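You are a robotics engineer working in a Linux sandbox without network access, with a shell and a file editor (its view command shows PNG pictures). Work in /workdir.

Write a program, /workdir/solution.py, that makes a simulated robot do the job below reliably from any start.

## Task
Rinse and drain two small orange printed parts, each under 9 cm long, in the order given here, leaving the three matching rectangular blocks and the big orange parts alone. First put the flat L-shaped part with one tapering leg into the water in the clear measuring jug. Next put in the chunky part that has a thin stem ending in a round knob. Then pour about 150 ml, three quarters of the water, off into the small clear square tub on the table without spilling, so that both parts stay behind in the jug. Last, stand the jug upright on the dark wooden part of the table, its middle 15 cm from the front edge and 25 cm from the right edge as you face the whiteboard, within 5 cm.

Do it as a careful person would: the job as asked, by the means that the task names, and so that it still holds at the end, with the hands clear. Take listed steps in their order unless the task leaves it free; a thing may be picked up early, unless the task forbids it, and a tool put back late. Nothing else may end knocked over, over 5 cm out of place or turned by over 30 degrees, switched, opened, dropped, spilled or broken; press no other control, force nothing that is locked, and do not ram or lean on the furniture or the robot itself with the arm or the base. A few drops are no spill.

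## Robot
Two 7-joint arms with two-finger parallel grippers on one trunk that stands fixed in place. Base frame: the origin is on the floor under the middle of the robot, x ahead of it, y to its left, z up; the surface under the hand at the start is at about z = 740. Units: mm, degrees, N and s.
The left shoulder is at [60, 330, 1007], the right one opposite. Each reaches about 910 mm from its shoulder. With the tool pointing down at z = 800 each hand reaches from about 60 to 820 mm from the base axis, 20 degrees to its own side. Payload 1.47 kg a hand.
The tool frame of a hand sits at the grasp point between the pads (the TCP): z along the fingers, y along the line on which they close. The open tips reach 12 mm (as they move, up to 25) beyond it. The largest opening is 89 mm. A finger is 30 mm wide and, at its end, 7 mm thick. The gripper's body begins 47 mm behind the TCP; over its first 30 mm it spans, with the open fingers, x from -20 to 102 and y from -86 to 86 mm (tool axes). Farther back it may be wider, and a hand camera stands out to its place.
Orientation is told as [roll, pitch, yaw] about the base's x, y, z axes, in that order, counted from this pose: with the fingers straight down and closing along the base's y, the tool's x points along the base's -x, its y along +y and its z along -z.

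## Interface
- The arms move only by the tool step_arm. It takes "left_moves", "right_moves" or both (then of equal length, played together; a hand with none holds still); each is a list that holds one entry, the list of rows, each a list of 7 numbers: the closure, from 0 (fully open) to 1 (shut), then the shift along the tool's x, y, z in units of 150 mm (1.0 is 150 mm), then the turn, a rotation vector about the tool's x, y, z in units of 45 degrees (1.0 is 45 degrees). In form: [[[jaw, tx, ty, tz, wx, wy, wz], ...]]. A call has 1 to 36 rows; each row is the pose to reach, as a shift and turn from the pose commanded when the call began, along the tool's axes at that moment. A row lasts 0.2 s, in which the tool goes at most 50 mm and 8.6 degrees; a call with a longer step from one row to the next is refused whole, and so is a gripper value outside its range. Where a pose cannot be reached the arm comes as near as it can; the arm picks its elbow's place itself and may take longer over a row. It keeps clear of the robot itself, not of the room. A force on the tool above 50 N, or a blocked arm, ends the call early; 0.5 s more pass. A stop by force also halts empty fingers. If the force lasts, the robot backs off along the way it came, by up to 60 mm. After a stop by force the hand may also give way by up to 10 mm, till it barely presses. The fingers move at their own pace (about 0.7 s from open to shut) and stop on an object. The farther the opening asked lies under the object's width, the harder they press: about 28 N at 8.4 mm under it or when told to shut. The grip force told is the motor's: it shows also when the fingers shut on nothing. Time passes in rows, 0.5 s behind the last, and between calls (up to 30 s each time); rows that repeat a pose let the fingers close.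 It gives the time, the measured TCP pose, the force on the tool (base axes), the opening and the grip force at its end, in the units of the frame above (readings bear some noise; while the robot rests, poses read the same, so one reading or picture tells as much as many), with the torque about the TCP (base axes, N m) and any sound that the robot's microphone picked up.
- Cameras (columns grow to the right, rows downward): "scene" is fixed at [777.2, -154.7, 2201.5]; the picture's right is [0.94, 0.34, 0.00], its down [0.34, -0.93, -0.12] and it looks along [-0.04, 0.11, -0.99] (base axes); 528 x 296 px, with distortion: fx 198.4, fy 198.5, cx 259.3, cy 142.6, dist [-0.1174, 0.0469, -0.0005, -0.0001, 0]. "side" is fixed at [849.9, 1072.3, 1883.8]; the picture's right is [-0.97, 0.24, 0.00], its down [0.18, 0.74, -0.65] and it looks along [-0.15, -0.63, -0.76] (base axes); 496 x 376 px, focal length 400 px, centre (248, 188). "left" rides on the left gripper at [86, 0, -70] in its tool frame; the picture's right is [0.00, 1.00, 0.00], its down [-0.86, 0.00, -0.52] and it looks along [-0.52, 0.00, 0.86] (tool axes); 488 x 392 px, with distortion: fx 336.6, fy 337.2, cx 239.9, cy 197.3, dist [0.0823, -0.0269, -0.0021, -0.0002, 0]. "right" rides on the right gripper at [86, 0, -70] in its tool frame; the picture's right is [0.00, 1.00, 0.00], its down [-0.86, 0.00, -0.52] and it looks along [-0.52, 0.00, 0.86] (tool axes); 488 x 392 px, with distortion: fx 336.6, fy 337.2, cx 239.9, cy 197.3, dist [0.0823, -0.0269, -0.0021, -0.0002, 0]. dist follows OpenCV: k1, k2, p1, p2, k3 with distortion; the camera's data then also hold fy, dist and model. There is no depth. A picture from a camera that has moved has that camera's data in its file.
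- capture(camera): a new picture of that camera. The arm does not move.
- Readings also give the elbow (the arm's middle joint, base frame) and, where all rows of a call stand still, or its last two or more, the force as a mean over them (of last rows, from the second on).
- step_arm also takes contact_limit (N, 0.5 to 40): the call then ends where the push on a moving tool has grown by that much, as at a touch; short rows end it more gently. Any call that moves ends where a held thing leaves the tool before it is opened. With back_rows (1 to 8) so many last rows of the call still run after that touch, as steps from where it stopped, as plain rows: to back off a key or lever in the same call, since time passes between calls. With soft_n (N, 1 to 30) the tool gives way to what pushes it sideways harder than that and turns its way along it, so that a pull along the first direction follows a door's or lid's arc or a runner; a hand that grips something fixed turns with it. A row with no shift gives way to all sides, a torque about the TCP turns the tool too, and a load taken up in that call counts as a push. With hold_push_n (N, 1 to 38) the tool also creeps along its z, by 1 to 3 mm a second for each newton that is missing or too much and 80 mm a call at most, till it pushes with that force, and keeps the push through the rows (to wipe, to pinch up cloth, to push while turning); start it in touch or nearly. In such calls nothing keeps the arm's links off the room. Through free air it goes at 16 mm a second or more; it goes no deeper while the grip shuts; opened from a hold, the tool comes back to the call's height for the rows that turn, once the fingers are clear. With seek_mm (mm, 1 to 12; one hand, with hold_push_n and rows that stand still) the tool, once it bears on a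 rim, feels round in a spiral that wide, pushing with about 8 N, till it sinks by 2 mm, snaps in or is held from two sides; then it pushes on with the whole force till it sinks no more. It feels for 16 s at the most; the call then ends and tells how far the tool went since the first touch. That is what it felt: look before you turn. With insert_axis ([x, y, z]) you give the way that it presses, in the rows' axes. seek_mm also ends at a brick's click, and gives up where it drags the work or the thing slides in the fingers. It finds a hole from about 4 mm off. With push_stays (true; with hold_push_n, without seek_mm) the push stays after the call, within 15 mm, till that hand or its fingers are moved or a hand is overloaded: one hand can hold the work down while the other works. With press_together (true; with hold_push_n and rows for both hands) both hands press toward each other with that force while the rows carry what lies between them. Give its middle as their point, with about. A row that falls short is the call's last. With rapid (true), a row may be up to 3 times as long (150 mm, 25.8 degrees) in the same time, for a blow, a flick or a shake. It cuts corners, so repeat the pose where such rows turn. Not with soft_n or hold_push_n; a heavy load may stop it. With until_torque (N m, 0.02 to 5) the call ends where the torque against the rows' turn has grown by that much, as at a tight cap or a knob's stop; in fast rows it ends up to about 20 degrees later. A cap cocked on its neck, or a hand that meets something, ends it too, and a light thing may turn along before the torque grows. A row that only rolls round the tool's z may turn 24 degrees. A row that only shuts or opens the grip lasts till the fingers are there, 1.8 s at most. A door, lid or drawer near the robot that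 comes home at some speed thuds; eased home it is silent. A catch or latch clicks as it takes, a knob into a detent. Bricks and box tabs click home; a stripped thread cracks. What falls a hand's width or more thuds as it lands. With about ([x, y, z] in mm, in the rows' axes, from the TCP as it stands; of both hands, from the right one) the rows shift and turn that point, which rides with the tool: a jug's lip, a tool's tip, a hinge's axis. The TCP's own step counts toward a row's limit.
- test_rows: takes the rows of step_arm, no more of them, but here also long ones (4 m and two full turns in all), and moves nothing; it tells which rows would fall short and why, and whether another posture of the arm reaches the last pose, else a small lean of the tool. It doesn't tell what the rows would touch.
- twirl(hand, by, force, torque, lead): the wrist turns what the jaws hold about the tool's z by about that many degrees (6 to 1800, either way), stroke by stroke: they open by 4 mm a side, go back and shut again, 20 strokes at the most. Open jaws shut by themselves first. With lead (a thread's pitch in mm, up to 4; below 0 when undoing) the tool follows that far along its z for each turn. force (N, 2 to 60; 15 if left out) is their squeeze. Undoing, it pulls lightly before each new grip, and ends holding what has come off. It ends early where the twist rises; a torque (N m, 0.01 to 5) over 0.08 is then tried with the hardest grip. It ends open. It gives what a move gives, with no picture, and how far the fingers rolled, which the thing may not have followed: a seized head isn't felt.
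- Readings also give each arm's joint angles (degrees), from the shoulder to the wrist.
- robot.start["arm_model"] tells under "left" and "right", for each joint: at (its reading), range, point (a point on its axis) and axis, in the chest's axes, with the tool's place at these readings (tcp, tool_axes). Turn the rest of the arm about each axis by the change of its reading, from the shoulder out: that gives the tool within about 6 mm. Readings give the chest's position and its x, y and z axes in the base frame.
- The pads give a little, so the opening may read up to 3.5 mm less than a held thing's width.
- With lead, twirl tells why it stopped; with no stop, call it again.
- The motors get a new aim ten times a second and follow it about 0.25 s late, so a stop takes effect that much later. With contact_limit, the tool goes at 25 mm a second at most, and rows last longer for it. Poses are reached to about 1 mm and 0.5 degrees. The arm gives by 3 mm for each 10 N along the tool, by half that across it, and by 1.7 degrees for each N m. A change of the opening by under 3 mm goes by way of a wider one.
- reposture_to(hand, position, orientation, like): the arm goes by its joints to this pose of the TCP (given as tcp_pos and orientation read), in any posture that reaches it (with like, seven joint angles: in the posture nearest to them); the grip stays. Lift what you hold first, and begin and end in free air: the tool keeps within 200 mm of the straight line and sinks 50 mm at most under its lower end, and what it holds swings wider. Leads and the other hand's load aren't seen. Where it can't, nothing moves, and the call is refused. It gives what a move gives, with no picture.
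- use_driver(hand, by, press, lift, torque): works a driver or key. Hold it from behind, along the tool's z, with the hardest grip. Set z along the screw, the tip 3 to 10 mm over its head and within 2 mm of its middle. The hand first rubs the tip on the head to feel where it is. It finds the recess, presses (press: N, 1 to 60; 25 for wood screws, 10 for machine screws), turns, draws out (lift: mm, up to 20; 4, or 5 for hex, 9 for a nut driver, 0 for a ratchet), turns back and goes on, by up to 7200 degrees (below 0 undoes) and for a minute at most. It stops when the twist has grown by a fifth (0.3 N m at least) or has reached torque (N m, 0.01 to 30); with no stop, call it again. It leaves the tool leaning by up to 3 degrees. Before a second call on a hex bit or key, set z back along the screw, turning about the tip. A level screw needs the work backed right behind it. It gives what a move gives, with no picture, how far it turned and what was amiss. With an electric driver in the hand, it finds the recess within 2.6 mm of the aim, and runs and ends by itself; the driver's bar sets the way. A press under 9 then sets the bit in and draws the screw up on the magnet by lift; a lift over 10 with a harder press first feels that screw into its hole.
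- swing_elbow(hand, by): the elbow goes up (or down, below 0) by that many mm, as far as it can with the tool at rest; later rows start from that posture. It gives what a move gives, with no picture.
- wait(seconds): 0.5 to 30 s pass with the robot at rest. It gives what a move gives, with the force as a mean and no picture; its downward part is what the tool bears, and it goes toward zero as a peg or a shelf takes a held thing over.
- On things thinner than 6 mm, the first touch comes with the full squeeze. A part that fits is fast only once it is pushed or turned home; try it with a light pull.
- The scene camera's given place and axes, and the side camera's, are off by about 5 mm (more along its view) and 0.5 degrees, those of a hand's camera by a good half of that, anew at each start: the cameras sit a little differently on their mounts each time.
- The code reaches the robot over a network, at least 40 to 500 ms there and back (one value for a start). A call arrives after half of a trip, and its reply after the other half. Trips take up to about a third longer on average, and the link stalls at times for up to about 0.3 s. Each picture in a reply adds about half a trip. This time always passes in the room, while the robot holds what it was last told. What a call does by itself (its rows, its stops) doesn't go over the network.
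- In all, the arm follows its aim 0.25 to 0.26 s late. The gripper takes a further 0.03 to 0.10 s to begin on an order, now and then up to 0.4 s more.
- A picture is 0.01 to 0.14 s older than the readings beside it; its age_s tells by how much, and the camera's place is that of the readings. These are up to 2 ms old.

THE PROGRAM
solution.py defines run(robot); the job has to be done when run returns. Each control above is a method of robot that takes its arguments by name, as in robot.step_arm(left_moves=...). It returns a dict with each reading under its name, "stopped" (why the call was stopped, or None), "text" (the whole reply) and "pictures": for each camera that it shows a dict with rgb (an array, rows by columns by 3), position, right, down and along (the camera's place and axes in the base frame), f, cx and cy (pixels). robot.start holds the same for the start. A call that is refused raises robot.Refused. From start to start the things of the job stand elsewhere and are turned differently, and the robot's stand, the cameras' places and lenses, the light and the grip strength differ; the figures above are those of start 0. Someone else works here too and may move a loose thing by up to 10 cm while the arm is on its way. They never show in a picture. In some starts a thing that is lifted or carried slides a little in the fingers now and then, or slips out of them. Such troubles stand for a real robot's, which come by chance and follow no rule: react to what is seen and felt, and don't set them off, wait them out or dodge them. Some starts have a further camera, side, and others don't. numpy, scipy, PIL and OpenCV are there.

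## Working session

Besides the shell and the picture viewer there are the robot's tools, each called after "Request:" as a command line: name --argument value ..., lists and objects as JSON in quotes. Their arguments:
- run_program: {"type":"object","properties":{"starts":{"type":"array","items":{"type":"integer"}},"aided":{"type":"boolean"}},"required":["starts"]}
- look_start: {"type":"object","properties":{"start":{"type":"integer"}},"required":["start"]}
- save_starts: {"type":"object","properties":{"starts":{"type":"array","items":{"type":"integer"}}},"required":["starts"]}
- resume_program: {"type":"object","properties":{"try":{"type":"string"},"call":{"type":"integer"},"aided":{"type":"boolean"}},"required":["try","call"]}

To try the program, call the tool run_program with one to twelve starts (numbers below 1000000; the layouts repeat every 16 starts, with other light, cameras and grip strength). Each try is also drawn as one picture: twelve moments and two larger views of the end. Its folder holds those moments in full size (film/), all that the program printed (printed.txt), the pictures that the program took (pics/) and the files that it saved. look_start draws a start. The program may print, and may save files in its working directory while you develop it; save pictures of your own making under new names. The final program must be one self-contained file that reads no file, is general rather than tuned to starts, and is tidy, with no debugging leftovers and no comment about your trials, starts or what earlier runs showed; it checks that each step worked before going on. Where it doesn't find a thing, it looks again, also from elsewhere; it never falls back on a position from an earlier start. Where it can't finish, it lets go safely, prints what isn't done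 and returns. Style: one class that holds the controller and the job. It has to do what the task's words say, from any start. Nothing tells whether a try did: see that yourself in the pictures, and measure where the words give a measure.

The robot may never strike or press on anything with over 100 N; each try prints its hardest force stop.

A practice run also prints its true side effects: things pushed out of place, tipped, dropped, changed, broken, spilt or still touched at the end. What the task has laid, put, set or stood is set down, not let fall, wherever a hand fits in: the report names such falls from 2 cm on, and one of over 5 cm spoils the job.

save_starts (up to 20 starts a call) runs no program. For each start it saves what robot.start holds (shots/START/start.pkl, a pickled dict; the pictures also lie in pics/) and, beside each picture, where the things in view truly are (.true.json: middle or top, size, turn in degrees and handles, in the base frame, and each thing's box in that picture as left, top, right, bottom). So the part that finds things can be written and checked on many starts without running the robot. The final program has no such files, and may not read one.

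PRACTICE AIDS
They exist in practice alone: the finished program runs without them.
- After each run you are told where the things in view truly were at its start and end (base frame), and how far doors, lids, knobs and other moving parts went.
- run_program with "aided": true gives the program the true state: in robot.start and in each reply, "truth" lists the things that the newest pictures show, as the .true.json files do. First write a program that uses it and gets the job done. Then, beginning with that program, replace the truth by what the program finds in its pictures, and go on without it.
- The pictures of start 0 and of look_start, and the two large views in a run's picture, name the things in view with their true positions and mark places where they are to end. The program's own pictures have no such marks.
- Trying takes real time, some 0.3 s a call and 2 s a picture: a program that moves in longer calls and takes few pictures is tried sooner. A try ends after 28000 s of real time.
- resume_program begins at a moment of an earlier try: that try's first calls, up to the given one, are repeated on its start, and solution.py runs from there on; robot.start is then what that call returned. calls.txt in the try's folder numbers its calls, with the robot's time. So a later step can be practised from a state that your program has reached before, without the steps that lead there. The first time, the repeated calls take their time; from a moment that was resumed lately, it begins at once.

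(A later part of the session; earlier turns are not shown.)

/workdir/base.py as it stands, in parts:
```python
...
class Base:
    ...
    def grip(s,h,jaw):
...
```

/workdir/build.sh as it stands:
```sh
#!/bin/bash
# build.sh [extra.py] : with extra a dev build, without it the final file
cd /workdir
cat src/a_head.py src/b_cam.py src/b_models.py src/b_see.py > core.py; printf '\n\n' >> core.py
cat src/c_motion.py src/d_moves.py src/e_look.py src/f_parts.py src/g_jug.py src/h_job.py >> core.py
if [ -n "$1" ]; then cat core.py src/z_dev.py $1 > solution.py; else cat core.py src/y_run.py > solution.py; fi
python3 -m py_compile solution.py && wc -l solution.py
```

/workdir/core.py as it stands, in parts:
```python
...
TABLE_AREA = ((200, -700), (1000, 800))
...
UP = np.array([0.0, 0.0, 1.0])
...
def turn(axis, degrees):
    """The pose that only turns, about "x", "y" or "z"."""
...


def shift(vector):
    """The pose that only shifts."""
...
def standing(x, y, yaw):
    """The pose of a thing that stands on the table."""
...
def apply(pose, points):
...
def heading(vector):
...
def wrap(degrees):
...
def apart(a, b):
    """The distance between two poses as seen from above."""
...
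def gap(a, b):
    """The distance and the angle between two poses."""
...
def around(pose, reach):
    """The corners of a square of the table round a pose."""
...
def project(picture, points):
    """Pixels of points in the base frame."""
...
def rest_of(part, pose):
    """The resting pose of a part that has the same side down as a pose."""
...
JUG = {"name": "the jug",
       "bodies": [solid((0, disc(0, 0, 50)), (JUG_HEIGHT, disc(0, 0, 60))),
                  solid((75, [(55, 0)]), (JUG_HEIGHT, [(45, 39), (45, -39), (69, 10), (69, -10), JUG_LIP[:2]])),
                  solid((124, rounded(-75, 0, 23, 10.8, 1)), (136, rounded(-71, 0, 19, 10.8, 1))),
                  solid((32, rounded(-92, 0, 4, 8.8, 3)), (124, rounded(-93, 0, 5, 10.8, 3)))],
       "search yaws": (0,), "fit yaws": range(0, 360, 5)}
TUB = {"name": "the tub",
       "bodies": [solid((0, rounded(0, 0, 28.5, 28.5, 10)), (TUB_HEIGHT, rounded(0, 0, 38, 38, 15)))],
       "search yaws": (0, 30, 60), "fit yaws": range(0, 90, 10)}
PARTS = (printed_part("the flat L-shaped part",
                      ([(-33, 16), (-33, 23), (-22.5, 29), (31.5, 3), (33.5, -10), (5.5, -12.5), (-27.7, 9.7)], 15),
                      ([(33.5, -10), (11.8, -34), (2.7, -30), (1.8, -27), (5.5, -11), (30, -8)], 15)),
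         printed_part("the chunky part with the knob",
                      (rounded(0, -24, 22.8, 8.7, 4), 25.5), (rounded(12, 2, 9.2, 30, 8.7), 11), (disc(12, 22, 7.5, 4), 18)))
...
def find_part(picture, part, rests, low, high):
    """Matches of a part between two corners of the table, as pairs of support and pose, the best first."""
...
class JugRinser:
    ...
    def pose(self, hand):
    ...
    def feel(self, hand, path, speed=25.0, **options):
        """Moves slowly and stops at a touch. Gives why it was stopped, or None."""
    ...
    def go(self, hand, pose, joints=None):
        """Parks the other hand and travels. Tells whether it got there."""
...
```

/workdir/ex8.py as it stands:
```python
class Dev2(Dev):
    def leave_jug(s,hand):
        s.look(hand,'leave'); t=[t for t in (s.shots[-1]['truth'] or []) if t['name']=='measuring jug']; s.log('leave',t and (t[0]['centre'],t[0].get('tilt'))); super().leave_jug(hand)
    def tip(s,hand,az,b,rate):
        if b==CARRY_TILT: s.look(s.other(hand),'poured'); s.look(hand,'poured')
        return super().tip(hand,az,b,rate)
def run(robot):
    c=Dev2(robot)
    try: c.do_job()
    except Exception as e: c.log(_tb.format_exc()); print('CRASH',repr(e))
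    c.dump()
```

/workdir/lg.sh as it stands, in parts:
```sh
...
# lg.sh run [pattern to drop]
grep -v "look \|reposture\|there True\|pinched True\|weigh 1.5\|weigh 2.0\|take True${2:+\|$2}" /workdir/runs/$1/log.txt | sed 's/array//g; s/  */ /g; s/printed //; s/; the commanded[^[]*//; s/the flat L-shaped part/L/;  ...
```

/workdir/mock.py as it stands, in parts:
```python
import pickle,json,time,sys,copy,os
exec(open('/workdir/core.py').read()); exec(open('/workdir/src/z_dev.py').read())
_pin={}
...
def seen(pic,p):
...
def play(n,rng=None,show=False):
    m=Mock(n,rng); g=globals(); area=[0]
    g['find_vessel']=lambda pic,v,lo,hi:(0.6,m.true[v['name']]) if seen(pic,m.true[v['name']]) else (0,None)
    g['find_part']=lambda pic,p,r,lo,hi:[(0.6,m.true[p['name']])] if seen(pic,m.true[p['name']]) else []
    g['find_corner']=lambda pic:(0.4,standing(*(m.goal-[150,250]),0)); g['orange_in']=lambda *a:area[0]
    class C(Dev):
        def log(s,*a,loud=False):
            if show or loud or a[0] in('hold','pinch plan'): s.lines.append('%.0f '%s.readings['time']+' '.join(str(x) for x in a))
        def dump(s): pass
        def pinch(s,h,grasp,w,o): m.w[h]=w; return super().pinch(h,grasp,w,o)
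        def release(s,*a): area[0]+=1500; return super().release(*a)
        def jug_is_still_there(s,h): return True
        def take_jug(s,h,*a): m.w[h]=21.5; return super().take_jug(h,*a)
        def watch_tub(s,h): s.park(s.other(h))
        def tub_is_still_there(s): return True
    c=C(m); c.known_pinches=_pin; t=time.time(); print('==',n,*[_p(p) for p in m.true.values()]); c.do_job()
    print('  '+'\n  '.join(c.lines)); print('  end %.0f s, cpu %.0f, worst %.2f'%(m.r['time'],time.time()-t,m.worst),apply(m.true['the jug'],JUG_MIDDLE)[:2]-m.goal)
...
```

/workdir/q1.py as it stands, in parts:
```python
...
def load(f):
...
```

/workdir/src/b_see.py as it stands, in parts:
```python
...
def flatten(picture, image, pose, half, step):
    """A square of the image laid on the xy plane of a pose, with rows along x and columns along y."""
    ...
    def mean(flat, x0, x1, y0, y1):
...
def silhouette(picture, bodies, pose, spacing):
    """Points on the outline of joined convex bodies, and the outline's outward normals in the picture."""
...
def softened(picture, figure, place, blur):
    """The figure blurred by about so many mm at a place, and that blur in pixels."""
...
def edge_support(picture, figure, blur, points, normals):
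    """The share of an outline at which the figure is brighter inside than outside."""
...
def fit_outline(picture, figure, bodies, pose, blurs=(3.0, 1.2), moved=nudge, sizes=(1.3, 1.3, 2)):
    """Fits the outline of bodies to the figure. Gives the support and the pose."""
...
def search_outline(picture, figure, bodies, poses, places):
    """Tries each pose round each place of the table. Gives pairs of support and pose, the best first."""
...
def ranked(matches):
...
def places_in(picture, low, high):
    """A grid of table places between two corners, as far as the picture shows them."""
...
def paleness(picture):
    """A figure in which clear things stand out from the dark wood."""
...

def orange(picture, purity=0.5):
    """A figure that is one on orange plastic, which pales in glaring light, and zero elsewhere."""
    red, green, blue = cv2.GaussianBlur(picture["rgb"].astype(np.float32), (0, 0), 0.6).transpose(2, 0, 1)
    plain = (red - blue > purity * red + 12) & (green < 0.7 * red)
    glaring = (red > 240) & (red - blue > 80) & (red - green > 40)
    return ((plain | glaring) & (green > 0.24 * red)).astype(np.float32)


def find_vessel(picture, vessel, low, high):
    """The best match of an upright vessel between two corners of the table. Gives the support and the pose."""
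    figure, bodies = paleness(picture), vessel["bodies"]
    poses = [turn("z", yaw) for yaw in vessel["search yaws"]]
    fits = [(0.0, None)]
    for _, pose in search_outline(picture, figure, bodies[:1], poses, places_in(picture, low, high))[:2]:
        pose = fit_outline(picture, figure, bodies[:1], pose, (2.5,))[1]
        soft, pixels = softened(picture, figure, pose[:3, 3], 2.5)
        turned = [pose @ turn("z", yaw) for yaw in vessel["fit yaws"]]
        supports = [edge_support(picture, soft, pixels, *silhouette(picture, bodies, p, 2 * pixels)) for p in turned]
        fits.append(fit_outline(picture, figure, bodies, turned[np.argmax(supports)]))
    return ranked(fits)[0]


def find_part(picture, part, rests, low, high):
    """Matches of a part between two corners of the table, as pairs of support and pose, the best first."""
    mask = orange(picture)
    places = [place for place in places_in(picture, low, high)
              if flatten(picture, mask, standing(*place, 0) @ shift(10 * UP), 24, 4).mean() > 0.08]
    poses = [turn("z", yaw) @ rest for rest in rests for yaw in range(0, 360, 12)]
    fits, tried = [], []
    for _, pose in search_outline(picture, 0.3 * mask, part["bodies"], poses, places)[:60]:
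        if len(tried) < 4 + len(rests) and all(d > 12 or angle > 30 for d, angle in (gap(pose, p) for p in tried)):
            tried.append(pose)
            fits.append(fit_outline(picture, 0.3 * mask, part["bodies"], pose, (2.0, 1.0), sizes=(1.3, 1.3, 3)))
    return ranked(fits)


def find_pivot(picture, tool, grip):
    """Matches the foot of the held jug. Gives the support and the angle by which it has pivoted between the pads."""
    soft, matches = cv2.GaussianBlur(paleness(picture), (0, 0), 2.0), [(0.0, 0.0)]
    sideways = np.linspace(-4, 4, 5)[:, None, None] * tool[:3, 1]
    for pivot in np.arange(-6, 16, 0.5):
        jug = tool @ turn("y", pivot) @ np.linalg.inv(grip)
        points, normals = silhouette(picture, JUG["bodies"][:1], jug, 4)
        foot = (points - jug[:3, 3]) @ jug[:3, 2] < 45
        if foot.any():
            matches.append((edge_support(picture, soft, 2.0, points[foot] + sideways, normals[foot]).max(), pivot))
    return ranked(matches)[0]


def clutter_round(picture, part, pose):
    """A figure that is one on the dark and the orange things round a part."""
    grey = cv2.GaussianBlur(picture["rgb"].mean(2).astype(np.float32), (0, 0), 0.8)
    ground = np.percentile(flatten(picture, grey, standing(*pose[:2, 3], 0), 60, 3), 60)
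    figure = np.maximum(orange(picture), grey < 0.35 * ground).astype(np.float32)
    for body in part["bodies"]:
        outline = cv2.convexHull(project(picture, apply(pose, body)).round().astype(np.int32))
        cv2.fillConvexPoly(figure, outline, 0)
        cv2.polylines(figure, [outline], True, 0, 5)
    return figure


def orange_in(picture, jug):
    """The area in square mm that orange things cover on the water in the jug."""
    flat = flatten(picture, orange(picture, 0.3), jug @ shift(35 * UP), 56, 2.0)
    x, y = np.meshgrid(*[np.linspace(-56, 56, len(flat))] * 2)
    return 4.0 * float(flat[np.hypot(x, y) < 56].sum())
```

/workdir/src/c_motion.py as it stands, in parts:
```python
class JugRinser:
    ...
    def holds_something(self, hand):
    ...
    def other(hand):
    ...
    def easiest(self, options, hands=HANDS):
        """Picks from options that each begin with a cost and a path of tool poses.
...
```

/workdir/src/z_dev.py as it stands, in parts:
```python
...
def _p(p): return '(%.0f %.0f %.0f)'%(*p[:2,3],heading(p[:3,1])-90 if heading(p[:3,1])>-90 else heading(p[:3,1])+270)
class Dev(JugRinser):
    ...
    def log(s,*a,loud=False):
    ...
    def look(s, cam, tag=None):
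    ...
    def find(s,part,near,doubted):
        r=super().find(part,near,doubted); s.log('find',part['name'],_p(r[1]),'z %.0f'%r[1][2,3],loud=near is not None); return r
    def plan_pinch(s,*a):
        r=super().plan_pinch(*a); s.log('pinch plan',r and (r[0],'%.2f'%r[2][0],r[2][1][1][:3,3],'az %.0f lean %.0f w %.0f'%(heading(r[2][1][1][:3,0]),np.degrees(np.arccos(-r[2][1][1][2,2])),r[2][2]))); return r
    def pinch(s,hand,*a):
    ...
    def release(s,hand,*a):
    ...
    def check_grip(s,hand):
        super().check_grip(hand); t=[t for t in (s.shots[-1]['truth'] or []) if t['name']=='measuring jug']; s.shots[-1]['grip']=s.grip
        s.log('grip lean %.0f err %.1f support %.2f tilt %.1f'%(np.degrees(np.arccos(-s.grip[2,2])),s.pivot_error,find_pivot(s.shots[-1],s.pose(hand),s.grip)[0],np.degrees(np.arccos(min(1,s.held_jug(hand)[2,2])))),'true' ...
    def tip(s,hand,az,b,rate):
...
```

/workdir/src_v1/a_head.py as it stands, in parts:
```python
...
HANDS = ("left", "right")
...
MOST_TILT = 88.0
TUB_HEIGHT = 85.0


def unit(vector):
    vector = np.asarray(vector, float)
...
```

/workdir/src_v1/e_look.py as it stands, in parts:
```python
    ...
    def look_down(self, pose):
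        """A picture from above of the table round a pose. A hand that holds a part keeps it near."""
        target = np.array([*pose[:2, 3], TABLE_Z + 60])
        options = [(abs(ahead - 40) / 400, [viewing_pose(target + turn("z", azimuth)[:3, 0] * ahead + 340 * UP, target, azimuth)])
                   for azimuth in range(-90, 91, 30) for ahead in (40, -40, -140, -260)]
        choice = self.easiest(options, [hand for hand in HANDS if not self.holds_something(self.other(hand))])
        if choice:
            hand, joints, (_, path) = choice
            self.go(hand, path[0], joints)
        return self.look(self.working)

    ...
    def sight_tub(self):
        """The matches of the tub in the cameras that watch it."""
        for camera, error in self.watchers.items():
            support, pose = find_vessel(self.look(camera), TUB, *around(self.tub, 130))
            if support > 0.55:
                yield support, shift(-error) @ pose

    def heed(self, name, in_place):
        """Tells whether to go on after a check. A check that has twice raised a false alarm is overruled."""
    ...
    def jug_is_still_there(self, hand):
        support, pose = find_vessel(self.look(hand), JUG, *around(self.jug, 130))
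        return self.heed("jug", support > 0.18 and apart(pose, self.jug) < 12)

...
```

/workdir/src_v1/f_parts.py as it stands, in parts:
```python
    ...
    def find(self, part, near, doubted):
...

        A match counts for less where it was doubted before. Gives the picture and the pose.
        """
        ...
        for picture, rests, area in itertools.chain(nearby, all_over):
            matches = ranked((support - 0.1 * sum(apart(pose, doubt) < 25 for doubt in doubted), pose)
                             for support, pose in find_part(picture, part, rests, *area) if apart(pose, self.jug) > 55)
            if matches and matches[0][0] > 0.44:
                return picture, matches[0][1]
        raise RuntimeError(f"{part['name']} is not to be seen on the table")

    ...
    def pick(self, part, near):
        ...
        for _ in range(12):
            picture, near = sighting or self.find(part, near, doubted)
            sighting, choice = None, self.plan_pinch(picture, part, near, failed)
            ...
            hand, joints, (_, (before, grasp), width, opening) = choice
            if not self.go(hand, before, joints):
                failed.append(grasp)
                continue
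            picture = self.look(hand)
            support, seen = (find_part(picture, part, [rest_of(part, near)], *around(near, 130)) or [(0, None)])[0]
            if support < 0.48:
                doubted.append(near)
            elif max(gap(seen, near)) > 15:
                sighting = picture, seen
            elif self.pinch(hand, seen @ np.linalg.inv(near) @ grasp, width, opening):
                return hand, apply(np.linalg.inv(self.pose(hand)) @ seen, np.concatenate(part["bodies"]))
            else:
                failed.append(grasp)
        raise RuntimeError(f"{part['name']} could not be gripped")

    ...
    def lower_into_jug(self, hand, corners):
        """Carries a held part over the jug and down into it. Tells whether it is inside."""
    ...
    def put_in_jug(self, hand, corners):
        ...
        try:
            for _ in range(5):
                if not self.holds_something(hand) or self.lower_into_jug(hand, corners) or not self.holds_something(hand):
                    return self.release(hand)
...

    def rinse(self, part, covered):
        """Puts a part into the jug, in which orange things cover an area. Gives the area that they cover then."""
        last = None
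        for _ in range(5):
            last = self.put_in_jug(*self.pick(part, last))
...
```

View /workdir/v/s.png

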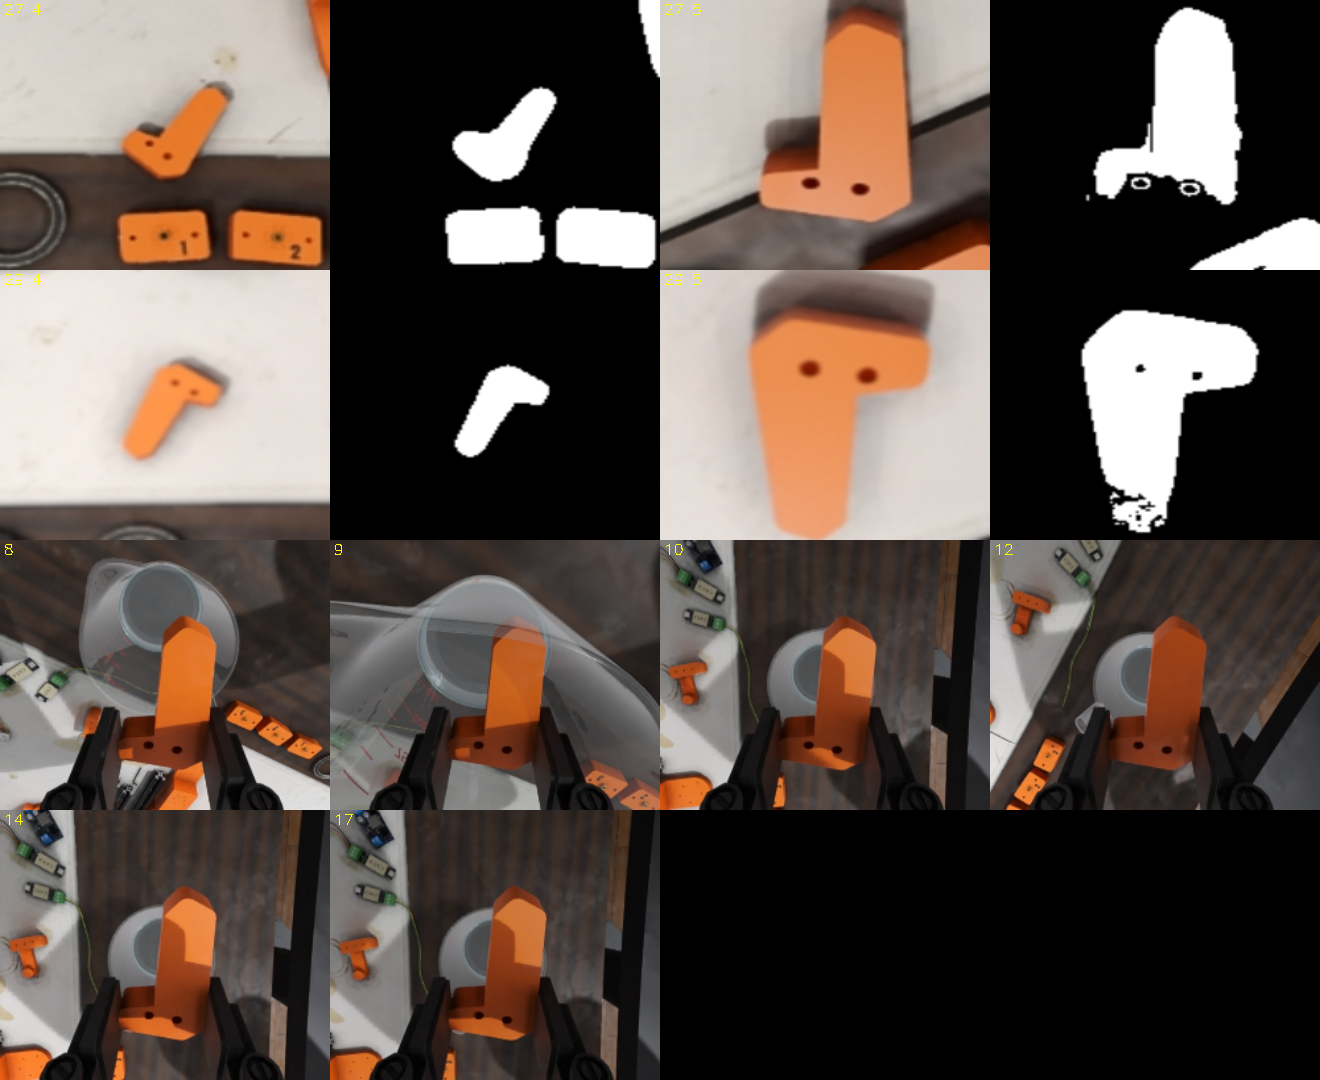

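```bash
cd /workdir && cat > r7.py <<'E'
import pickle,sys,glob,numpy as np,cv2,core
from core import *
from multiprocessing import Pool
NAMES=['printed gripper finger','printed pivot arm']
def orange2(picture, purity=0.5):
    red, green, blue = cv2.GaussianBlur(picture["rgb"].astype(np.float32), (0, 0), 0.6).transpose(2, 0, 1)
    return ((red - blue > np.minimum(purity * red + 12, 80)) & (red - green > np.minimum(0.3 * red, 42)) & (green > 0.24 * red)).astype(np.float32)
old=core.orange
def iou(pic,mask,part,pose):
    m=np.zeros(mask.shape,np.uint8)
    for b in part['bodies']: cv2.fillConvexPoly(m,cv2.convexHull(project(pic,apply(pose,b)).round().astype(np.int32)),1)
    r=max(2,int(6*pic['f']/np.linalg.norm(pose[:3,3]-pic['position']))); near=cv2.dilate(m,np.ones((2*r+1,2*r+1),np.uint8))
    a=(mask>0)&(near>0); return (a&(m>0)).sum()/max(1,(a|(m>0)).sum())
def job(r):
    out=[]
    try: S=pickle.load(open(r+'/shots.pkl','rb'))
    except Exception: return out
    n=0
    for i,s in enumerate(S):
        if s['tag']!='pick' or not s['truth']: continue
        for k,nm in enumerate(NAMES):
            for t in s['truth']:
                if t['name']==nm and t['centre'][2]<756 and np.linalg.norm(np.array(t['centre'][:2])-np.array(s['readings'][s['cam']+'_tcp_pos'][:2]))<130 and n<3:
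                    n+=1; near=standing(*t['centre'][:2],t['yaw']); row=[r[5:],i,'LT'[k]]
                    for f in (old,orange2):
                        core.orange=f
                        m=find_part(s,PARTS[k],PARTS[k]['rests'][:1],*around(near,50))
                        row.append('%.2f iou %.2f d %2.0f %3.0f'%(m[0][0],iou(s,f(s),PARTS[k],m[0][1]),apart(m[0][1],near),wrap(heading(m[0][1][:3,0])-t['yaw'])) if m else '--')
                    w=find_part(s,PARTS[1-k],PARTS[1-k]['rests'],*around(near,30))
                    row.append('wrong %.2f iou %.2f'%(w[0][0],iou(s,orange2(s),PARTS[1-k],w[0][1])) if w else '')
                    out.append(row)
    return out
if __name__=='__main__':
    with Pool(2) as p:
        rows=[x for o in p.map(job,sorted(glob.glob('runs/01[3-4]_*')+glob.glob('runs/018_*'))) for x in o]
    for r in rows: print(*r,sep=' | ')
E
OMP_NUM_THREADS=1 timeout 560 python3 r7.py
```

```text
013_start1 | 5 | L | 0.59 iou 0.90 d  7  -1 | 0.60 iou 0.94 d  7  -1 | wrong 0.36 iou 0.66
013_start1 | 10 | T | 0.61 iou 0.97 d 15  -1 | 0.60 iou 0.97 d 15  -2 | wrong 0.51 iou 0.74
013_start2 | 5 | L | 0.59 iou 0.95 d  7  -0 | 0.57 iou 0.94 d  7  -0 | wrong 0.37 iou 0.68
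013_start2 | 7 | L | 0.60 iou 0.97 d  7  -1 | 0.59 iou 0.96 d  7  -1 | wrong 0.38 iou 0.68
013_start2 | 12 | T | 0.57 iou 0.93 d 11  -1 | 0.55 iou 0.93 d 12  -1 | wrong 0.49 iou 0.76
013_start3 | 5 | L | 0.55 iou 0.93 d  6   0 | 0.55 iou 0.93 d  6   1 | wrong 0.39 iou 0.77
013_start3 | 8 | L | 0.61 iou 0.96 d  7  -0 | 0.61 iou 0.98 d  7  -0 | wrong 0.39 iou 0.68
013_start3 | 13 | T | 0.60 iou 0.96 d 11  -1 | 0.60 iou 0.96 d 11  -1 | wrong 0.36 iou 0.73
014_start0 | 5 | L | 0.60 iou 0.95 d  5  -0 | 0.60 iou 0.95 d  5   0 | wrong 0.39 iou 0.67
014_start0 | 8 | L | 0.59 iou 0.95 d  4  -1 | 0.59 iou 0.95 d  4  -1 | wrong 0.38 iou 0.67
014_start0 | 13 | T | 0.60 iou 0.92 d 10  -0 | 0.61 iou 0.94 d 10  -1 | wrong 0.49 iou 0.73
014_start4 | 5 | L | 0.61 iou 0.94 d  5  -0 | 0.60 iou 0.95 d  5  -0 | wrong 0.38 iou 0.75
014_start4 | 7 | L | 0.61 iou 0.96 d  4  -1 | 0.60 iou 0.96 d  4  -1 | wrong 0.37 iou 0.79
014_start4 | 12 | T | 0.60 iou 0.93 d 10  -1 | 0.61 iou 0.94 d 10  -1 | wrong 0.42 iou 0.78
014_start5 | 5 | L | 0.60 iou 0.96 d  6  -0 | 0.57 iou 0.95 d  5  -0 | wrong 0.39 iou 0.69
014_start5 | 10 | T | 0.55 iou 0.93 d 12  -2 | 0.53 iou 0.92 d 13  -2 | wrong 0.45 iou 0.75
014_start6 | 6 | L | 0.61 iou 0.93 d  3  -1 | 0.61 iou 0.95 d  3  -1 | wrong 0.38 iou 0.78
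014_start6 | 11 | T | 0.57 iou 0.94 d 15  -0 | 0.55 iou 0.92 d 15  -0 | wrong 0.44 iou 0.74
014_start7 | 5 | L | 0.60 iou 0.97 d  2  -0 | 0.59 iou 0.97 d  3  -0 | wrong 0.38 iou 0.77
014_start7 | 10 | T | 0.60 iou 0.93 d 13   0 | 0.61 iou 0.95 d 12  -0 | wrong 0.48 iou 0.73
018_start24 | 5 | L | 0.59 iou 0.92 d  6  -1 | 0.61 iou 0.95 d  6  -1 | wrong 0.37 iou 0.78
018_start24 | 10 | T | 0.61 iou 0.93 d 11  -1 | 0.61 iou 0.94 d 11  -0 | wrong 0.37 iou 0.71
018_start25 | 5 | L | 0.57 iou 0.93 d  5  -1 | 0.53 iou 0.90 d  6  -0 | wrong 0.38 iou 0.69
018_start25 | 10 | T | 0.60 iou 0.93 d 13  -1 | 0.61 iou 0.94 d 13  -1 | wrong 0.44 iou 0.72
018_start26 | 5 | L | 0.60 iou 0.97 d  5   0 | 0.58 iou 0.96 d  5   0 | wrong 0.37 iou 0.77
018_start26 | 10 | T | 0.59 iou 0.92 d 11  -0 | 0.61 iou 0.94 d 12  -1 | wrong 0.42 iou 0.71
018_start27 | 5 | L | 0.46 iou 0.77 d  8  -1 | 0.61 iou 0.96 d  7  -1 | wrong 0.39 iou 0.65
018_start27 | 41 | L | 0.59 iou 0.93 d  8  -1 | 0.61 iou 0.97 d  8  -1 | wrong 0.39 iou 0.68
018_start27 | 50 | T | 0.58 iou 0.96 d 14   0 | 0.57 iou 0.93 d 14   0 | wrong 0.44 iou 0.79
018_start28 | 5 | L | 0.60 iou 0.96 d  7  -0 | 0.57 iou 0.95 d  7  -0 | wrong 0.37 iou 0.80
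018_start28 | 10 | T | 0.56 iou 0.92 d 13  -0 | 0.56 iou 0.93 d 13  -1 | wrong 0.49 iou 0.72
018_start29 | 5 | L | 0.44 iou 0.82 d  3  -1 | 0.60 iou 0.94 d  3   0 | wrong 0.37 iou 0.78
018_start29 | 18 | T | 0.59 iou 0.92 d  7  -0 | 0.60 iou 0.93 d  7  -0 | wrong 0.37 iou 0.73
018_start29 | 20 | T | 0.56 iou 0.88 d 11  -0 | 0.58 iou 0.91 d 12  -0 | wrong 0.39 iou 0.71
018_start30 | 5 | L | 0.60 iou 0.96 d  6  -0 | 0.57 iou 0.93 d  7  -0 | wrong 0.36 iou 0.76
018_start30 | 7 | L | 0.60 iou 0.97 d  6  -0 | 0.58 iou 0.95 d  6  -0 | wrong 0.39 iou 0.71
018_start31 | 5 | L | 0.60 iou 0.95 d  2  -1 | 0.58 iou 0.95 d  3  -0 | wrong 0.38 iou 0.79
018_start31 | 10 | T | 0.60 iou 0.96 d 14  -0 | 0.60 iou 0.96 d 14   0 | wrong 0.51 iou 0.75
```

```bash
cd /workdir && python3 - <<'E'
p='src/b_see.py'; s=open(p).read()
i=s.index('def orange(picture'); j=s.index('def find_pivot')
s=s[:i]+'''def orange(picture, purity=0.5):
    """A figure that is one on orange plastic, which pales where it is brightly lit, and zero elsewhere."""
    red, green, blue = cv2.GaussianBlur(picture["rgb"].astype(np.float32), (0, 0), 0.6).transpose(2, 0, 1)
    warm = (red - blue > np.minimum(purity * red + 12, 80)) & (red - green > np.minimum(0.3 * red, 42))
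    return (warm & (green > 0.24 * red)).astype(np.float32)


def covered_by(picture, bodies, pose, margin=0):
    """Which pixels show convex bodies, or lie within a margin in mm round them."""
    figure = np.zeros(picture["rgb"].shape[:2], np.uint8)
    for body in bodies:
        cv2.fillConvexPoly(figure, cv2.convexHull(project(picture, apply(pose, body)).round().astype(np.int32)), 1)
    size = 2 * round(margin * picture["f"] / np.linalg.norm(pose[:3, 3] - picture["position"])) + 1
    return cv2.dilate(figure, np.ones((size, size), np.uint8)) > 0


def find_vessel(picture, vessel, low, high, expected=()):
    """The best match of an upright vessel between two corners of the table or at expected poses.

    Gives the support and the pose.
    """
    figure, bodies = paleness(picture), vessel["bodies"]
    poses = [turn("z", yaw) for yaw in vessel["search yaws"]]
    fits = [(0.0, None)] + [fit_outline(picture, figure, bodies, pose) for pose in expected]
    for _, pose in search_outline(picture, figure, bodies[:1], poses, places_in(picture, low, high))[:2]:
        pose = fit_outline(picture, figure, bodies[:1], pose, (2.5,))[1]
        soft, pixels = softened(picture, figure, pose[:3, 3], 2.5)
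        turned = [pose @ turn("z", yaw) for yaw in vessel["fit yaws"]]
        supports = [edge_support(picture, soft, pixels, *silhouette(picture, bodies, p, 2 * pixels)) for p in turned]
        fits.append(fit_outline(picture, figure, bodies, turned[np.argmax(supports)]))
    return ranked(fits)[0]


def find_part(picture, part, rests, low, high):
    """Matches of a part between two corners of the table, as pairs of likeness and pose, the best first.

    The likeness is one where both the outline and the area agree fully with an orange patch.
    """
    mask, bodies = orange(picture), part["bodies"]
    places = [place for place in places_in(picture, low, high)
              if flatten(picture, mask, standing(*place, 0) @ shift(10 * UP), 24, 4).mean() > 0.08]
    poses = [turn("z", yaw) @ rest for rest in rests for yaw in range(0, 360, 12)]
    fits, tried = [], []
    for _, pose in search_outline(picture, 0.3 * mask, bodies, poses, places)[:60]:
        if len(tried) < 4 + len(rests) and all(d > 12 or angle > 30 for d, angle in (gap(pose, p) for p in tried)):
            tried.append(pose)
            support, pose = fit_outline(picture, 0.3 * mask, bodies, pose, (2.0, 1.0), sizes=(1.3, 1.3, 3))
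            model, patch = covered_by(picture, bodies, pose), covered_by(picture, bodies, pose, 6) & (mask > 0)
            fits.append((0.8 * support + 0.5 * np.sum(model & patch) / max(1, np.sum(model | patch)), pose))
    return ranked(fits)


'''+s[j:]
i=s.index('    figure = np.maximum(orange(picture), grey <'); j=s.index('def orange_in')
s=s[:i]+'''    return np.float32(np.maximum(orange(picture), grey < 0.35 * ground) * ~covered_by(picture, part["bodies"], pose, 3))


'''+s[j:]
open(p,'w').write(s)
E
./build.sh ex8.py; cat > r8.py <<'E'
import pickle,sys,glob,numpy as np,cv2,core
from core import *
from multiprocessing import Pool
NAMES=['printed gripper finger','printed pivot arm']
def job(a):
    r,i,k,allr=a
    s=pickle.load(open(r+'/shots.pkl','rb'))[i]
    t=[t for t in s['truth'] if t['name']==NAMES[k]]
    m=find_part(s,PARTS[k],PARTS[k]['rests'][:None if allr else 1],*TABLE_AREA)
    near=standing(*t[0]['centre'][:2],0) if t else standing(9999,0,0)
    good=[x for x in m if apart(x[1],near)<25]; bad=[x for x in m if apart(x[1],near)>=25]
    return (r[5:].replace('_start','/'),i,'LT'[k],allr,good[0][0] if good else (0 if t else -1),bad[0][0] if bad else 0,bad[0][1][:3,3].round() if bad else '')
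if __name__=='__main__':
    jobs=[]
    for r in sorted(glob.glob('runs/01[3-4]_*')+glob.glob('runs/018_*')):
        L=open(r+'/log.txt').read().split('\n'); last=None; seen=set()
        for l in L:
            w=l.split()
            if len(w)>2 and w[1]=='look': last=int(w[2])
            if len(w)>2 and w[1]=='find':
                k=int('chunky' in l)
                if k not in seen: seen.add(k); jobs.append((r,last,k,False))
    for i in range(7,16): jobs+= [('runs/018_start29',i,0,i%2==1),('runs/018_start27',i+1,1,i%2==0)]
    with Pool(2) as p: rows=p.map(job,jobs,1)
    print(' ; '.join('%s %d %s%s %.2f|%.2f%s'%(r[0],r[1],r[2],'*' if r[3] else '',r[4],r[5],r[6] if r[5]>0.72 else '') for r in rows))
E
OMP_NUM_THREADS=1 timeout 570 python3 r8.py
```

```text
1216 solution.py
013/1 4 L 0.93|0.75[773. -35. 748.] ; 013/1 9 T 0.92|0.64 ; 013/2 4 L 0.95|0.75[953.  98. 748.] ; 013/2 11 T 0.87|0.65 ; 013/3 4 L 0.94|0.76[1009.   99.  748.] ; 013/3 12 T 0.92|0.66 ; 014/0 4 L 0.95|0.75[957. 208. 748.] ; 014/0 12 T 0.91|0.60 ; 014/4 4 L 0.94|0.76[958. 101. 748.] ; 014/4 11 T 0.92|0.61 ; 014/5 4 L 0.94|0.76[955.  99. 748.] ; 014/5 9 T 0.93|0.58 ; 014/6 5 L 0.94|0.78[905.   0. 748.] ; 014/6 10 T 0.91|0.61 ; 014/7 4 L 0.94|0.73[956. 202. 748.] ; 014/7 9 T 0.91|0.59 ; 018/24 4 L 0.94|0.76[907. 104. 748.] ; 018/24 9 T 0.87|0.62 ; 018/25 4 L 0.88|0.75[956. 151. 748.] ; 018/25 9 T 0.93|0.64 ; 018/26 4 L 0.96|0.77[966. 104. 748.] ; 018/26 9 T 0.89|0.60 ; 018/27 4 L 0.85|0.75[958. 199. 748.] ; 018/27 49 T 0.92|0.62 ; 018/28 4 L 0.88|0.67 ; 018/28 9 T 0.91|0.62 ; 018/29 4 L 0.94|0.74[899. 205. 748.] ; 018/30 4 L 0.95|0.77[895. 104. 748.] ; 018/31 4 L 0.94|0.75[1007.  149.  748.] ; 018/31 9 T 0.91|0.62 ; 018/29 7 L* 0.00|0.68 ; 018/27 8 T 0.93|0.61 ; 018/29 8 L 0.90|0.73[668.  12.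 748.] ; 018/27 9 T* 0.00|0.66 ; 018/29 9 L* 0.87|0.70 ; 018/27 10 T 0.92|0.54 ; 018/29 10 L 0.00|0.65 ; 018/27 11 T* 0.00|0.71 ; 018/29 11 L* 0.89|0.76[664.  25. 755.] ; 018/27 12 T 0.00|0.57 ; 018/29 12 L 0.00|0.64 ; 018/27 13 T* 0.00|0.73[636. 277. 761.] ; 018/29 13 L* 0.95|0.62 ; 018/27 14 T 0.00|0.45 ; 018/29 14 L 0.00|0.47 ; 018/27 15 T* 0.00|0.68 ; 018/29 15 L* 0.94|0.74[668.  11. 748.] ; 018/27 16 T 0.92|0.60
```

```bash
cd /workdir && cat > r9.py <<'E'
import pickle,sys,glob,numpy as np,cv2,core
from core import *
from multiprocessing import Pool
def job(r):
    S=pickle.load(open(r+'/shots.pkl','rb')); out=[]
    for i,s in enumerate(S):
        if s['tag']=='jug_is_still_there':
            z=s['readings'][s['cam']+'_tcp_pos'][2]
            sup,p=fit_outline(s,paleness(s),JUG['bodies'],s['jug'])
            s2,p2=find_vessel(s,JUG,*around(s['jug'],130))
            # a wrong belief: what would the check say?
            wrong=max((f[0] if apart(f[1],w)<12 else 0) for w in (shift(d)@s['jug'] for d in ([60,0],[-60,0],[0,60],[0,-60])) for f in [fit_outline(s,paleness(s),JUG['bodies'],w)])
            out.append((('in' if z<900 else 'over' if s['readings'][s['cam']+'_gripper_width']<80 else 'handle'),sup,apart(p,s['jug']),s2,apart(p2,s['jug']),wrong,r[5:],i))
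    return out
if __name__=='__main__':
    with Pool(2) as p: rows=[x for o in p.map(job,sorted(glob.glob('runs/014_*')+glob.glob('runs/018_*')),1) for x in o]
    for kind in('over','in','handle'):
        R=[r for r in rows if r[0]==kind]; A=np.array([r[1:6] for r in R])
        print(kind,len(R),'expected support',np.percentile(A[:,0],[0,10,50,100]).round(2),'d max %.0f'%A[:,1].max(),'wrong belief',np.percentile(A[:,4],[50,90,100]).round(2))
        for r in R:
            if r[4]>8 or r[2]>8: print('   ',r[6],r[7],'exp %.2f d %.0f search %.2f d %.0f'%r[1:5])
E
OMP_NUM_THREADS=1 timeout 570 python3 r9.py
```

```text
over 23 expected support [0.44 0.46 0.55 0.7 ] d max 7 wrong belief [0.13 0.17 0.18]
in 23 expected support [0.22 0.24 0.31 0.46] d max 5 wrong belief [0.09 0.2  0.23]
    018_start30 9 exp 0.30 d 4 search 0.20 d 169
handle 12 expected support [0.45 0.49 0.55 0.65] d max 9 wrong belief [0.15 0.18 0.28]
    014_start0 24 exp 0.58 d 8 search 0.58 d 7
    018_start24 21 exp 0.59 d 8 search 0.64 d 10
    018_start26 21 exp 0.65 d 9 search 0.61 d 7
```

```bash
cd /workdir && python3 - <<'E'
def rep(p,a,b):
    s=open(p).read(); assert s.count(a)==1,(p,a,s.count(a)); open(p,'w').write(s.replace(a,b))
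p='src/e_look.py'
rep(p,'''        """A picture from above of the table round a pose. A hand that holds a part keeps it near."""''','''        """A picture from above of the table round a pose."""''')
rep(p,'''        choice = self.easiest(options, [hand for hand in HANDS if not self.holds_something(self.other(hand))])''','''        choice = self.easiest(options)''')
rep(p,'''            support, pose = find_vessel(self.look(camera), TUB, *around(self.tub, 130))''','''            support, pose = find_vessel(self.look(camera), TUB, *around(self.tub, 130), [shift(error) @ self.tub])''')
rep(p,'''        support, pose = find_vessel(self.look(hand), JUG, *around(self.jug, 130))
        return self.heed("jug", support > 0.18 and apart(pose, self.jug) < 12)''','''        support, pose = find_vessel(self.look(hand), JUG, *around(self.jug, 130), [self.jug])
        return self.heed("jug", support > 0.18 and apart(pose, self.jug) < 14)''')
p='src/f_parts.py'
rep(p,'''Gives the picture and the pose.''','''Gives the picture, the likeness and the pose.''')
rep(p,'''            matches = ranked((support - 0.1 * sum(apart(pose, doubt) < 25 for doubt in doubted), pose)
                             for support, pose in find_part(picture, part, rests, *area) if apart(pose, self.jug) > 55)
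            if matches and matches[0][0] > 0.44:
                return picture, matches[0][1]''','''            matches = ranked((likeness - 0.03 * sum(apart(pose, doubt) < 25 for doubt in doubted), pose)
                             for likeness, pose in find_part(picture, part, rests, *area) if apart(pose, self.jug) > 55)
            if matches and matches[0][0] > LIKENESS:
                return picture, *matches[0]''')
rep(p,'''            picture, near = sighting or self.find(part, near, doubted)''','''            picture, from_afar, near = sighting or self.find(part, near, doubted)''')
rep(p,'''            if not self.go(hand, before, joints):
                failed.append(grasp)
                continue
            picture = self.look(hand)
            support, seen = (find_part(picture, part, [rest_of(part, near)], *around(near, 130)) or [(0, None)])[0]
            if support < 0.48:
                doubted.append(near)
            elif max(gap(seen, near)) > 15:
                sighting = picture, seen
            elif self.pinch(hand, seen @ np.linalg.inv(near) @ grasp, width, opening):
                return hand, apply(np.linalg.inv(self.pose(hand)) @ seen, np.concatenate(part["bodies"]))
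            else:
                failed.append(grasp)
''','''            if self.go(hand, before, joints):
                picture = self.look(hand)
                close_up, seen = (find_part(picture, part, [rest_of(part, near)], *around(near, 130)) or [(0, near)])[0]
                if max(gap(seen, near)) > 15 and close_up > LIKENESS:
                    sighting = picture, close_up, seen
                    continue
                if max(gap(seen, near)) > 15 or (from_afar + close_up) / 2 < LIKENESS + 0.01:
                    doubted.append(near)
                elif self.pinch(hand, seen @ np.linalg.inv(near) @ grasp, width, opening):
                    return hand, apply(np.linalg.inv(self.pose(hand)) @ seen, np.concatenate(part["bodies"]))
            failed.append(grasp)
''')
s=open(p).read(); i=s.index('        try:\n            for _ in range(5):'); j=s.index('    def rinse')
s=s[:i]+'''        if not (self.holds_something(hand) and self.lower_into_jug(hand, corners)) and self.holds_something(hand):
            self.go(hand, shift(50 * UP) @ origin)
            self.feel(hand, [origin])
        return self.release(hand)

'''+s[j:]
s=s.replace('''        last = None
        for _ in range(5):''','''        last = None
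        for _ in range(7):''')
open(p,'w').write(s)
rep('src/a_head.py','''TUB_HEIGHT = 85.0
''','''TUB_HEIGHT = 85.0

LIKENESS = 0.8                          # a patch must be this like a part to be taken for it
''')
rep('src/z_dev.py',"_p(r[1]),'z %.0f'%r[1][2,3]","_p(r[2]),'z %.0f like %.2f'%(r[2][2,3],r[1])")
rep('src/z_dev.py',"np.arccos(-r[2][1][1][2,2])","np.arccos(min(1,-r[2][1][1][2,2]))")
rep('src/z_dev.py',"np.arccos(-s.grip[2,2])","np.arccos(min(1,-s.grip[2,2]))")
rep('mock.py',"lambda pic,v,lo,hi:","lambda pic,v,lo,hi,e=():")
rep('mock.py',"[(0.6,m.true[p['name']])]","[(0.9,m.true[p['name']])]")
E
./build.sh ex8.py; python3 mock.py show 13 | tail -2 | cut -c1-150; for s in 24 25 26 27 28 31; do echo == $s; ./lg.sh 018_start$s | grep "grip l\|leave\|WIDTH\|TRUTH meas\|TRUTH empty\|hold\|watchers\|left the" | cut -d' ' -f2- | cut -c1-100 | tr '\n' '|'; echo; done
```

```text
1209 solution.py
  276 reposture left True [-21. -31. -20. 124.  27.  77. -17.] 
  end 276 s, cpu 43, worst 0.31 [-0. -0.]
== 24
hold ('right', ([-77., 0., 130.]), ([ 49., -3., 7., 127., -26., 66., -59.])) 20s|watchers {'left': ([ 9., -1., 0.]), 'scene': ([ -4., -13., 0.]), 'side': ([10., 0., 0.])}|grip lean 37 err -4.0 support 0.72 tilt 32.1 true 32|grip lean 37 err -4.0 support 0.71 tilt 50.0 true 50|grip lean 46 err -4.0 support 0.64 tilt 9.0 true 10|leave ([381.0, -267.0, 813.0], 0)|
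== 25
WIDTH 24.5 23.5|hold ('left', ([-69., 0., 133.]), ([ 42., 32., 7., 77., -4., 71., -40.])) 13s|watchers {'right': ([ 4., -2., 0.]), 'scene': ([-7., -4., 0.]), 'side': ([-3., -7., 0.])}|grip lean 1 err -1.5 support 0.76 tilt 20.6 true 20|grip lean 1 err -1.5 support 0.79 tilt 50.1 true 50|grip lean 2 err -1.5 support 0.85 tilt 1.6 true 1|leave ([428.0, -221.0, 813.0], 1)|
== 26
hold ('left', ([-69., 0., 133.]), ([ 46., 41., 7., 63., -4., 76., -37.])) 29s|watchers {'right': ([ 3., 10., 0.]), 'scene': ([12., 4., 0.]), 'side': ([-1., -4., 0.])}|grip lean 2 err -1.0 support 0.76 tilt 21.2 true 21|grip lean 2 err -1.0 support 0.79 tilt 50.6 true 50|grip lean 2 err -1.0 support 0.82 tilt 0.2 true 1|leave ([426.0, -266.0, 813.0], 1)|
== 27
hold ('left', ([-73., 0., 130.]), ([ 47., 40., 4., 64., -12., 88., -37.])) 7s|watchers {'right': ([1., 7., 0.]), 'scene': ([-1., -9., 0.]), 'side': ([-2., 15., 0.])}|grip lean 15 err 0.0 support 0.69 tilt 19.9 true 20|grip lean 15 err 0.0 support 0.81 tilt 50.2 true 50|grip lean 15 err 0.0 support 0.75 tilt 0.5 true 0|leave ([423.0, -175.0, 813.0], 0)|
== 28
hold ('right', ([-77., 0., 130.]), ([ 9., -13., 4., 140., 33., 53., 82.])) 27s|watchers {'left': ([3., 1., 0.]), 'scene': ([-11., 5., 0.]), 'side': ([ 1., -16., 0.])}|grip lean 25 err -1.5 support 0.82 tilt 20.4 true 21|grip lean 25 err -1.5 support 0.61 tilt 50.0 true 50|grip lean 23 err -1.5 support 0.83 tilt 2.4 true 1|leave ([379.0, -218.0, 814.0], 1)|
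== 31
hold ('right', ([-77., 0., 130.]), ([ 16., 5., -6., 119., 31., 55., 81.])) 23s|watchers {'left': ([ 5., -10., 0.]), 'scene': ([ 2., 14., 0.]), 'side': ([ 4., -4., 0.])}|grip lean 24 err -1.0 support 0.75 tilt 19.3 true 20|grip lean 25 err -1.0 support 0.77 tilt 50.4 true 51|grip lean 25 err -1.0 support 0.74 tilt 0.4 true 0|leave ([482.0, -221.0, 813.0], 0)|
```

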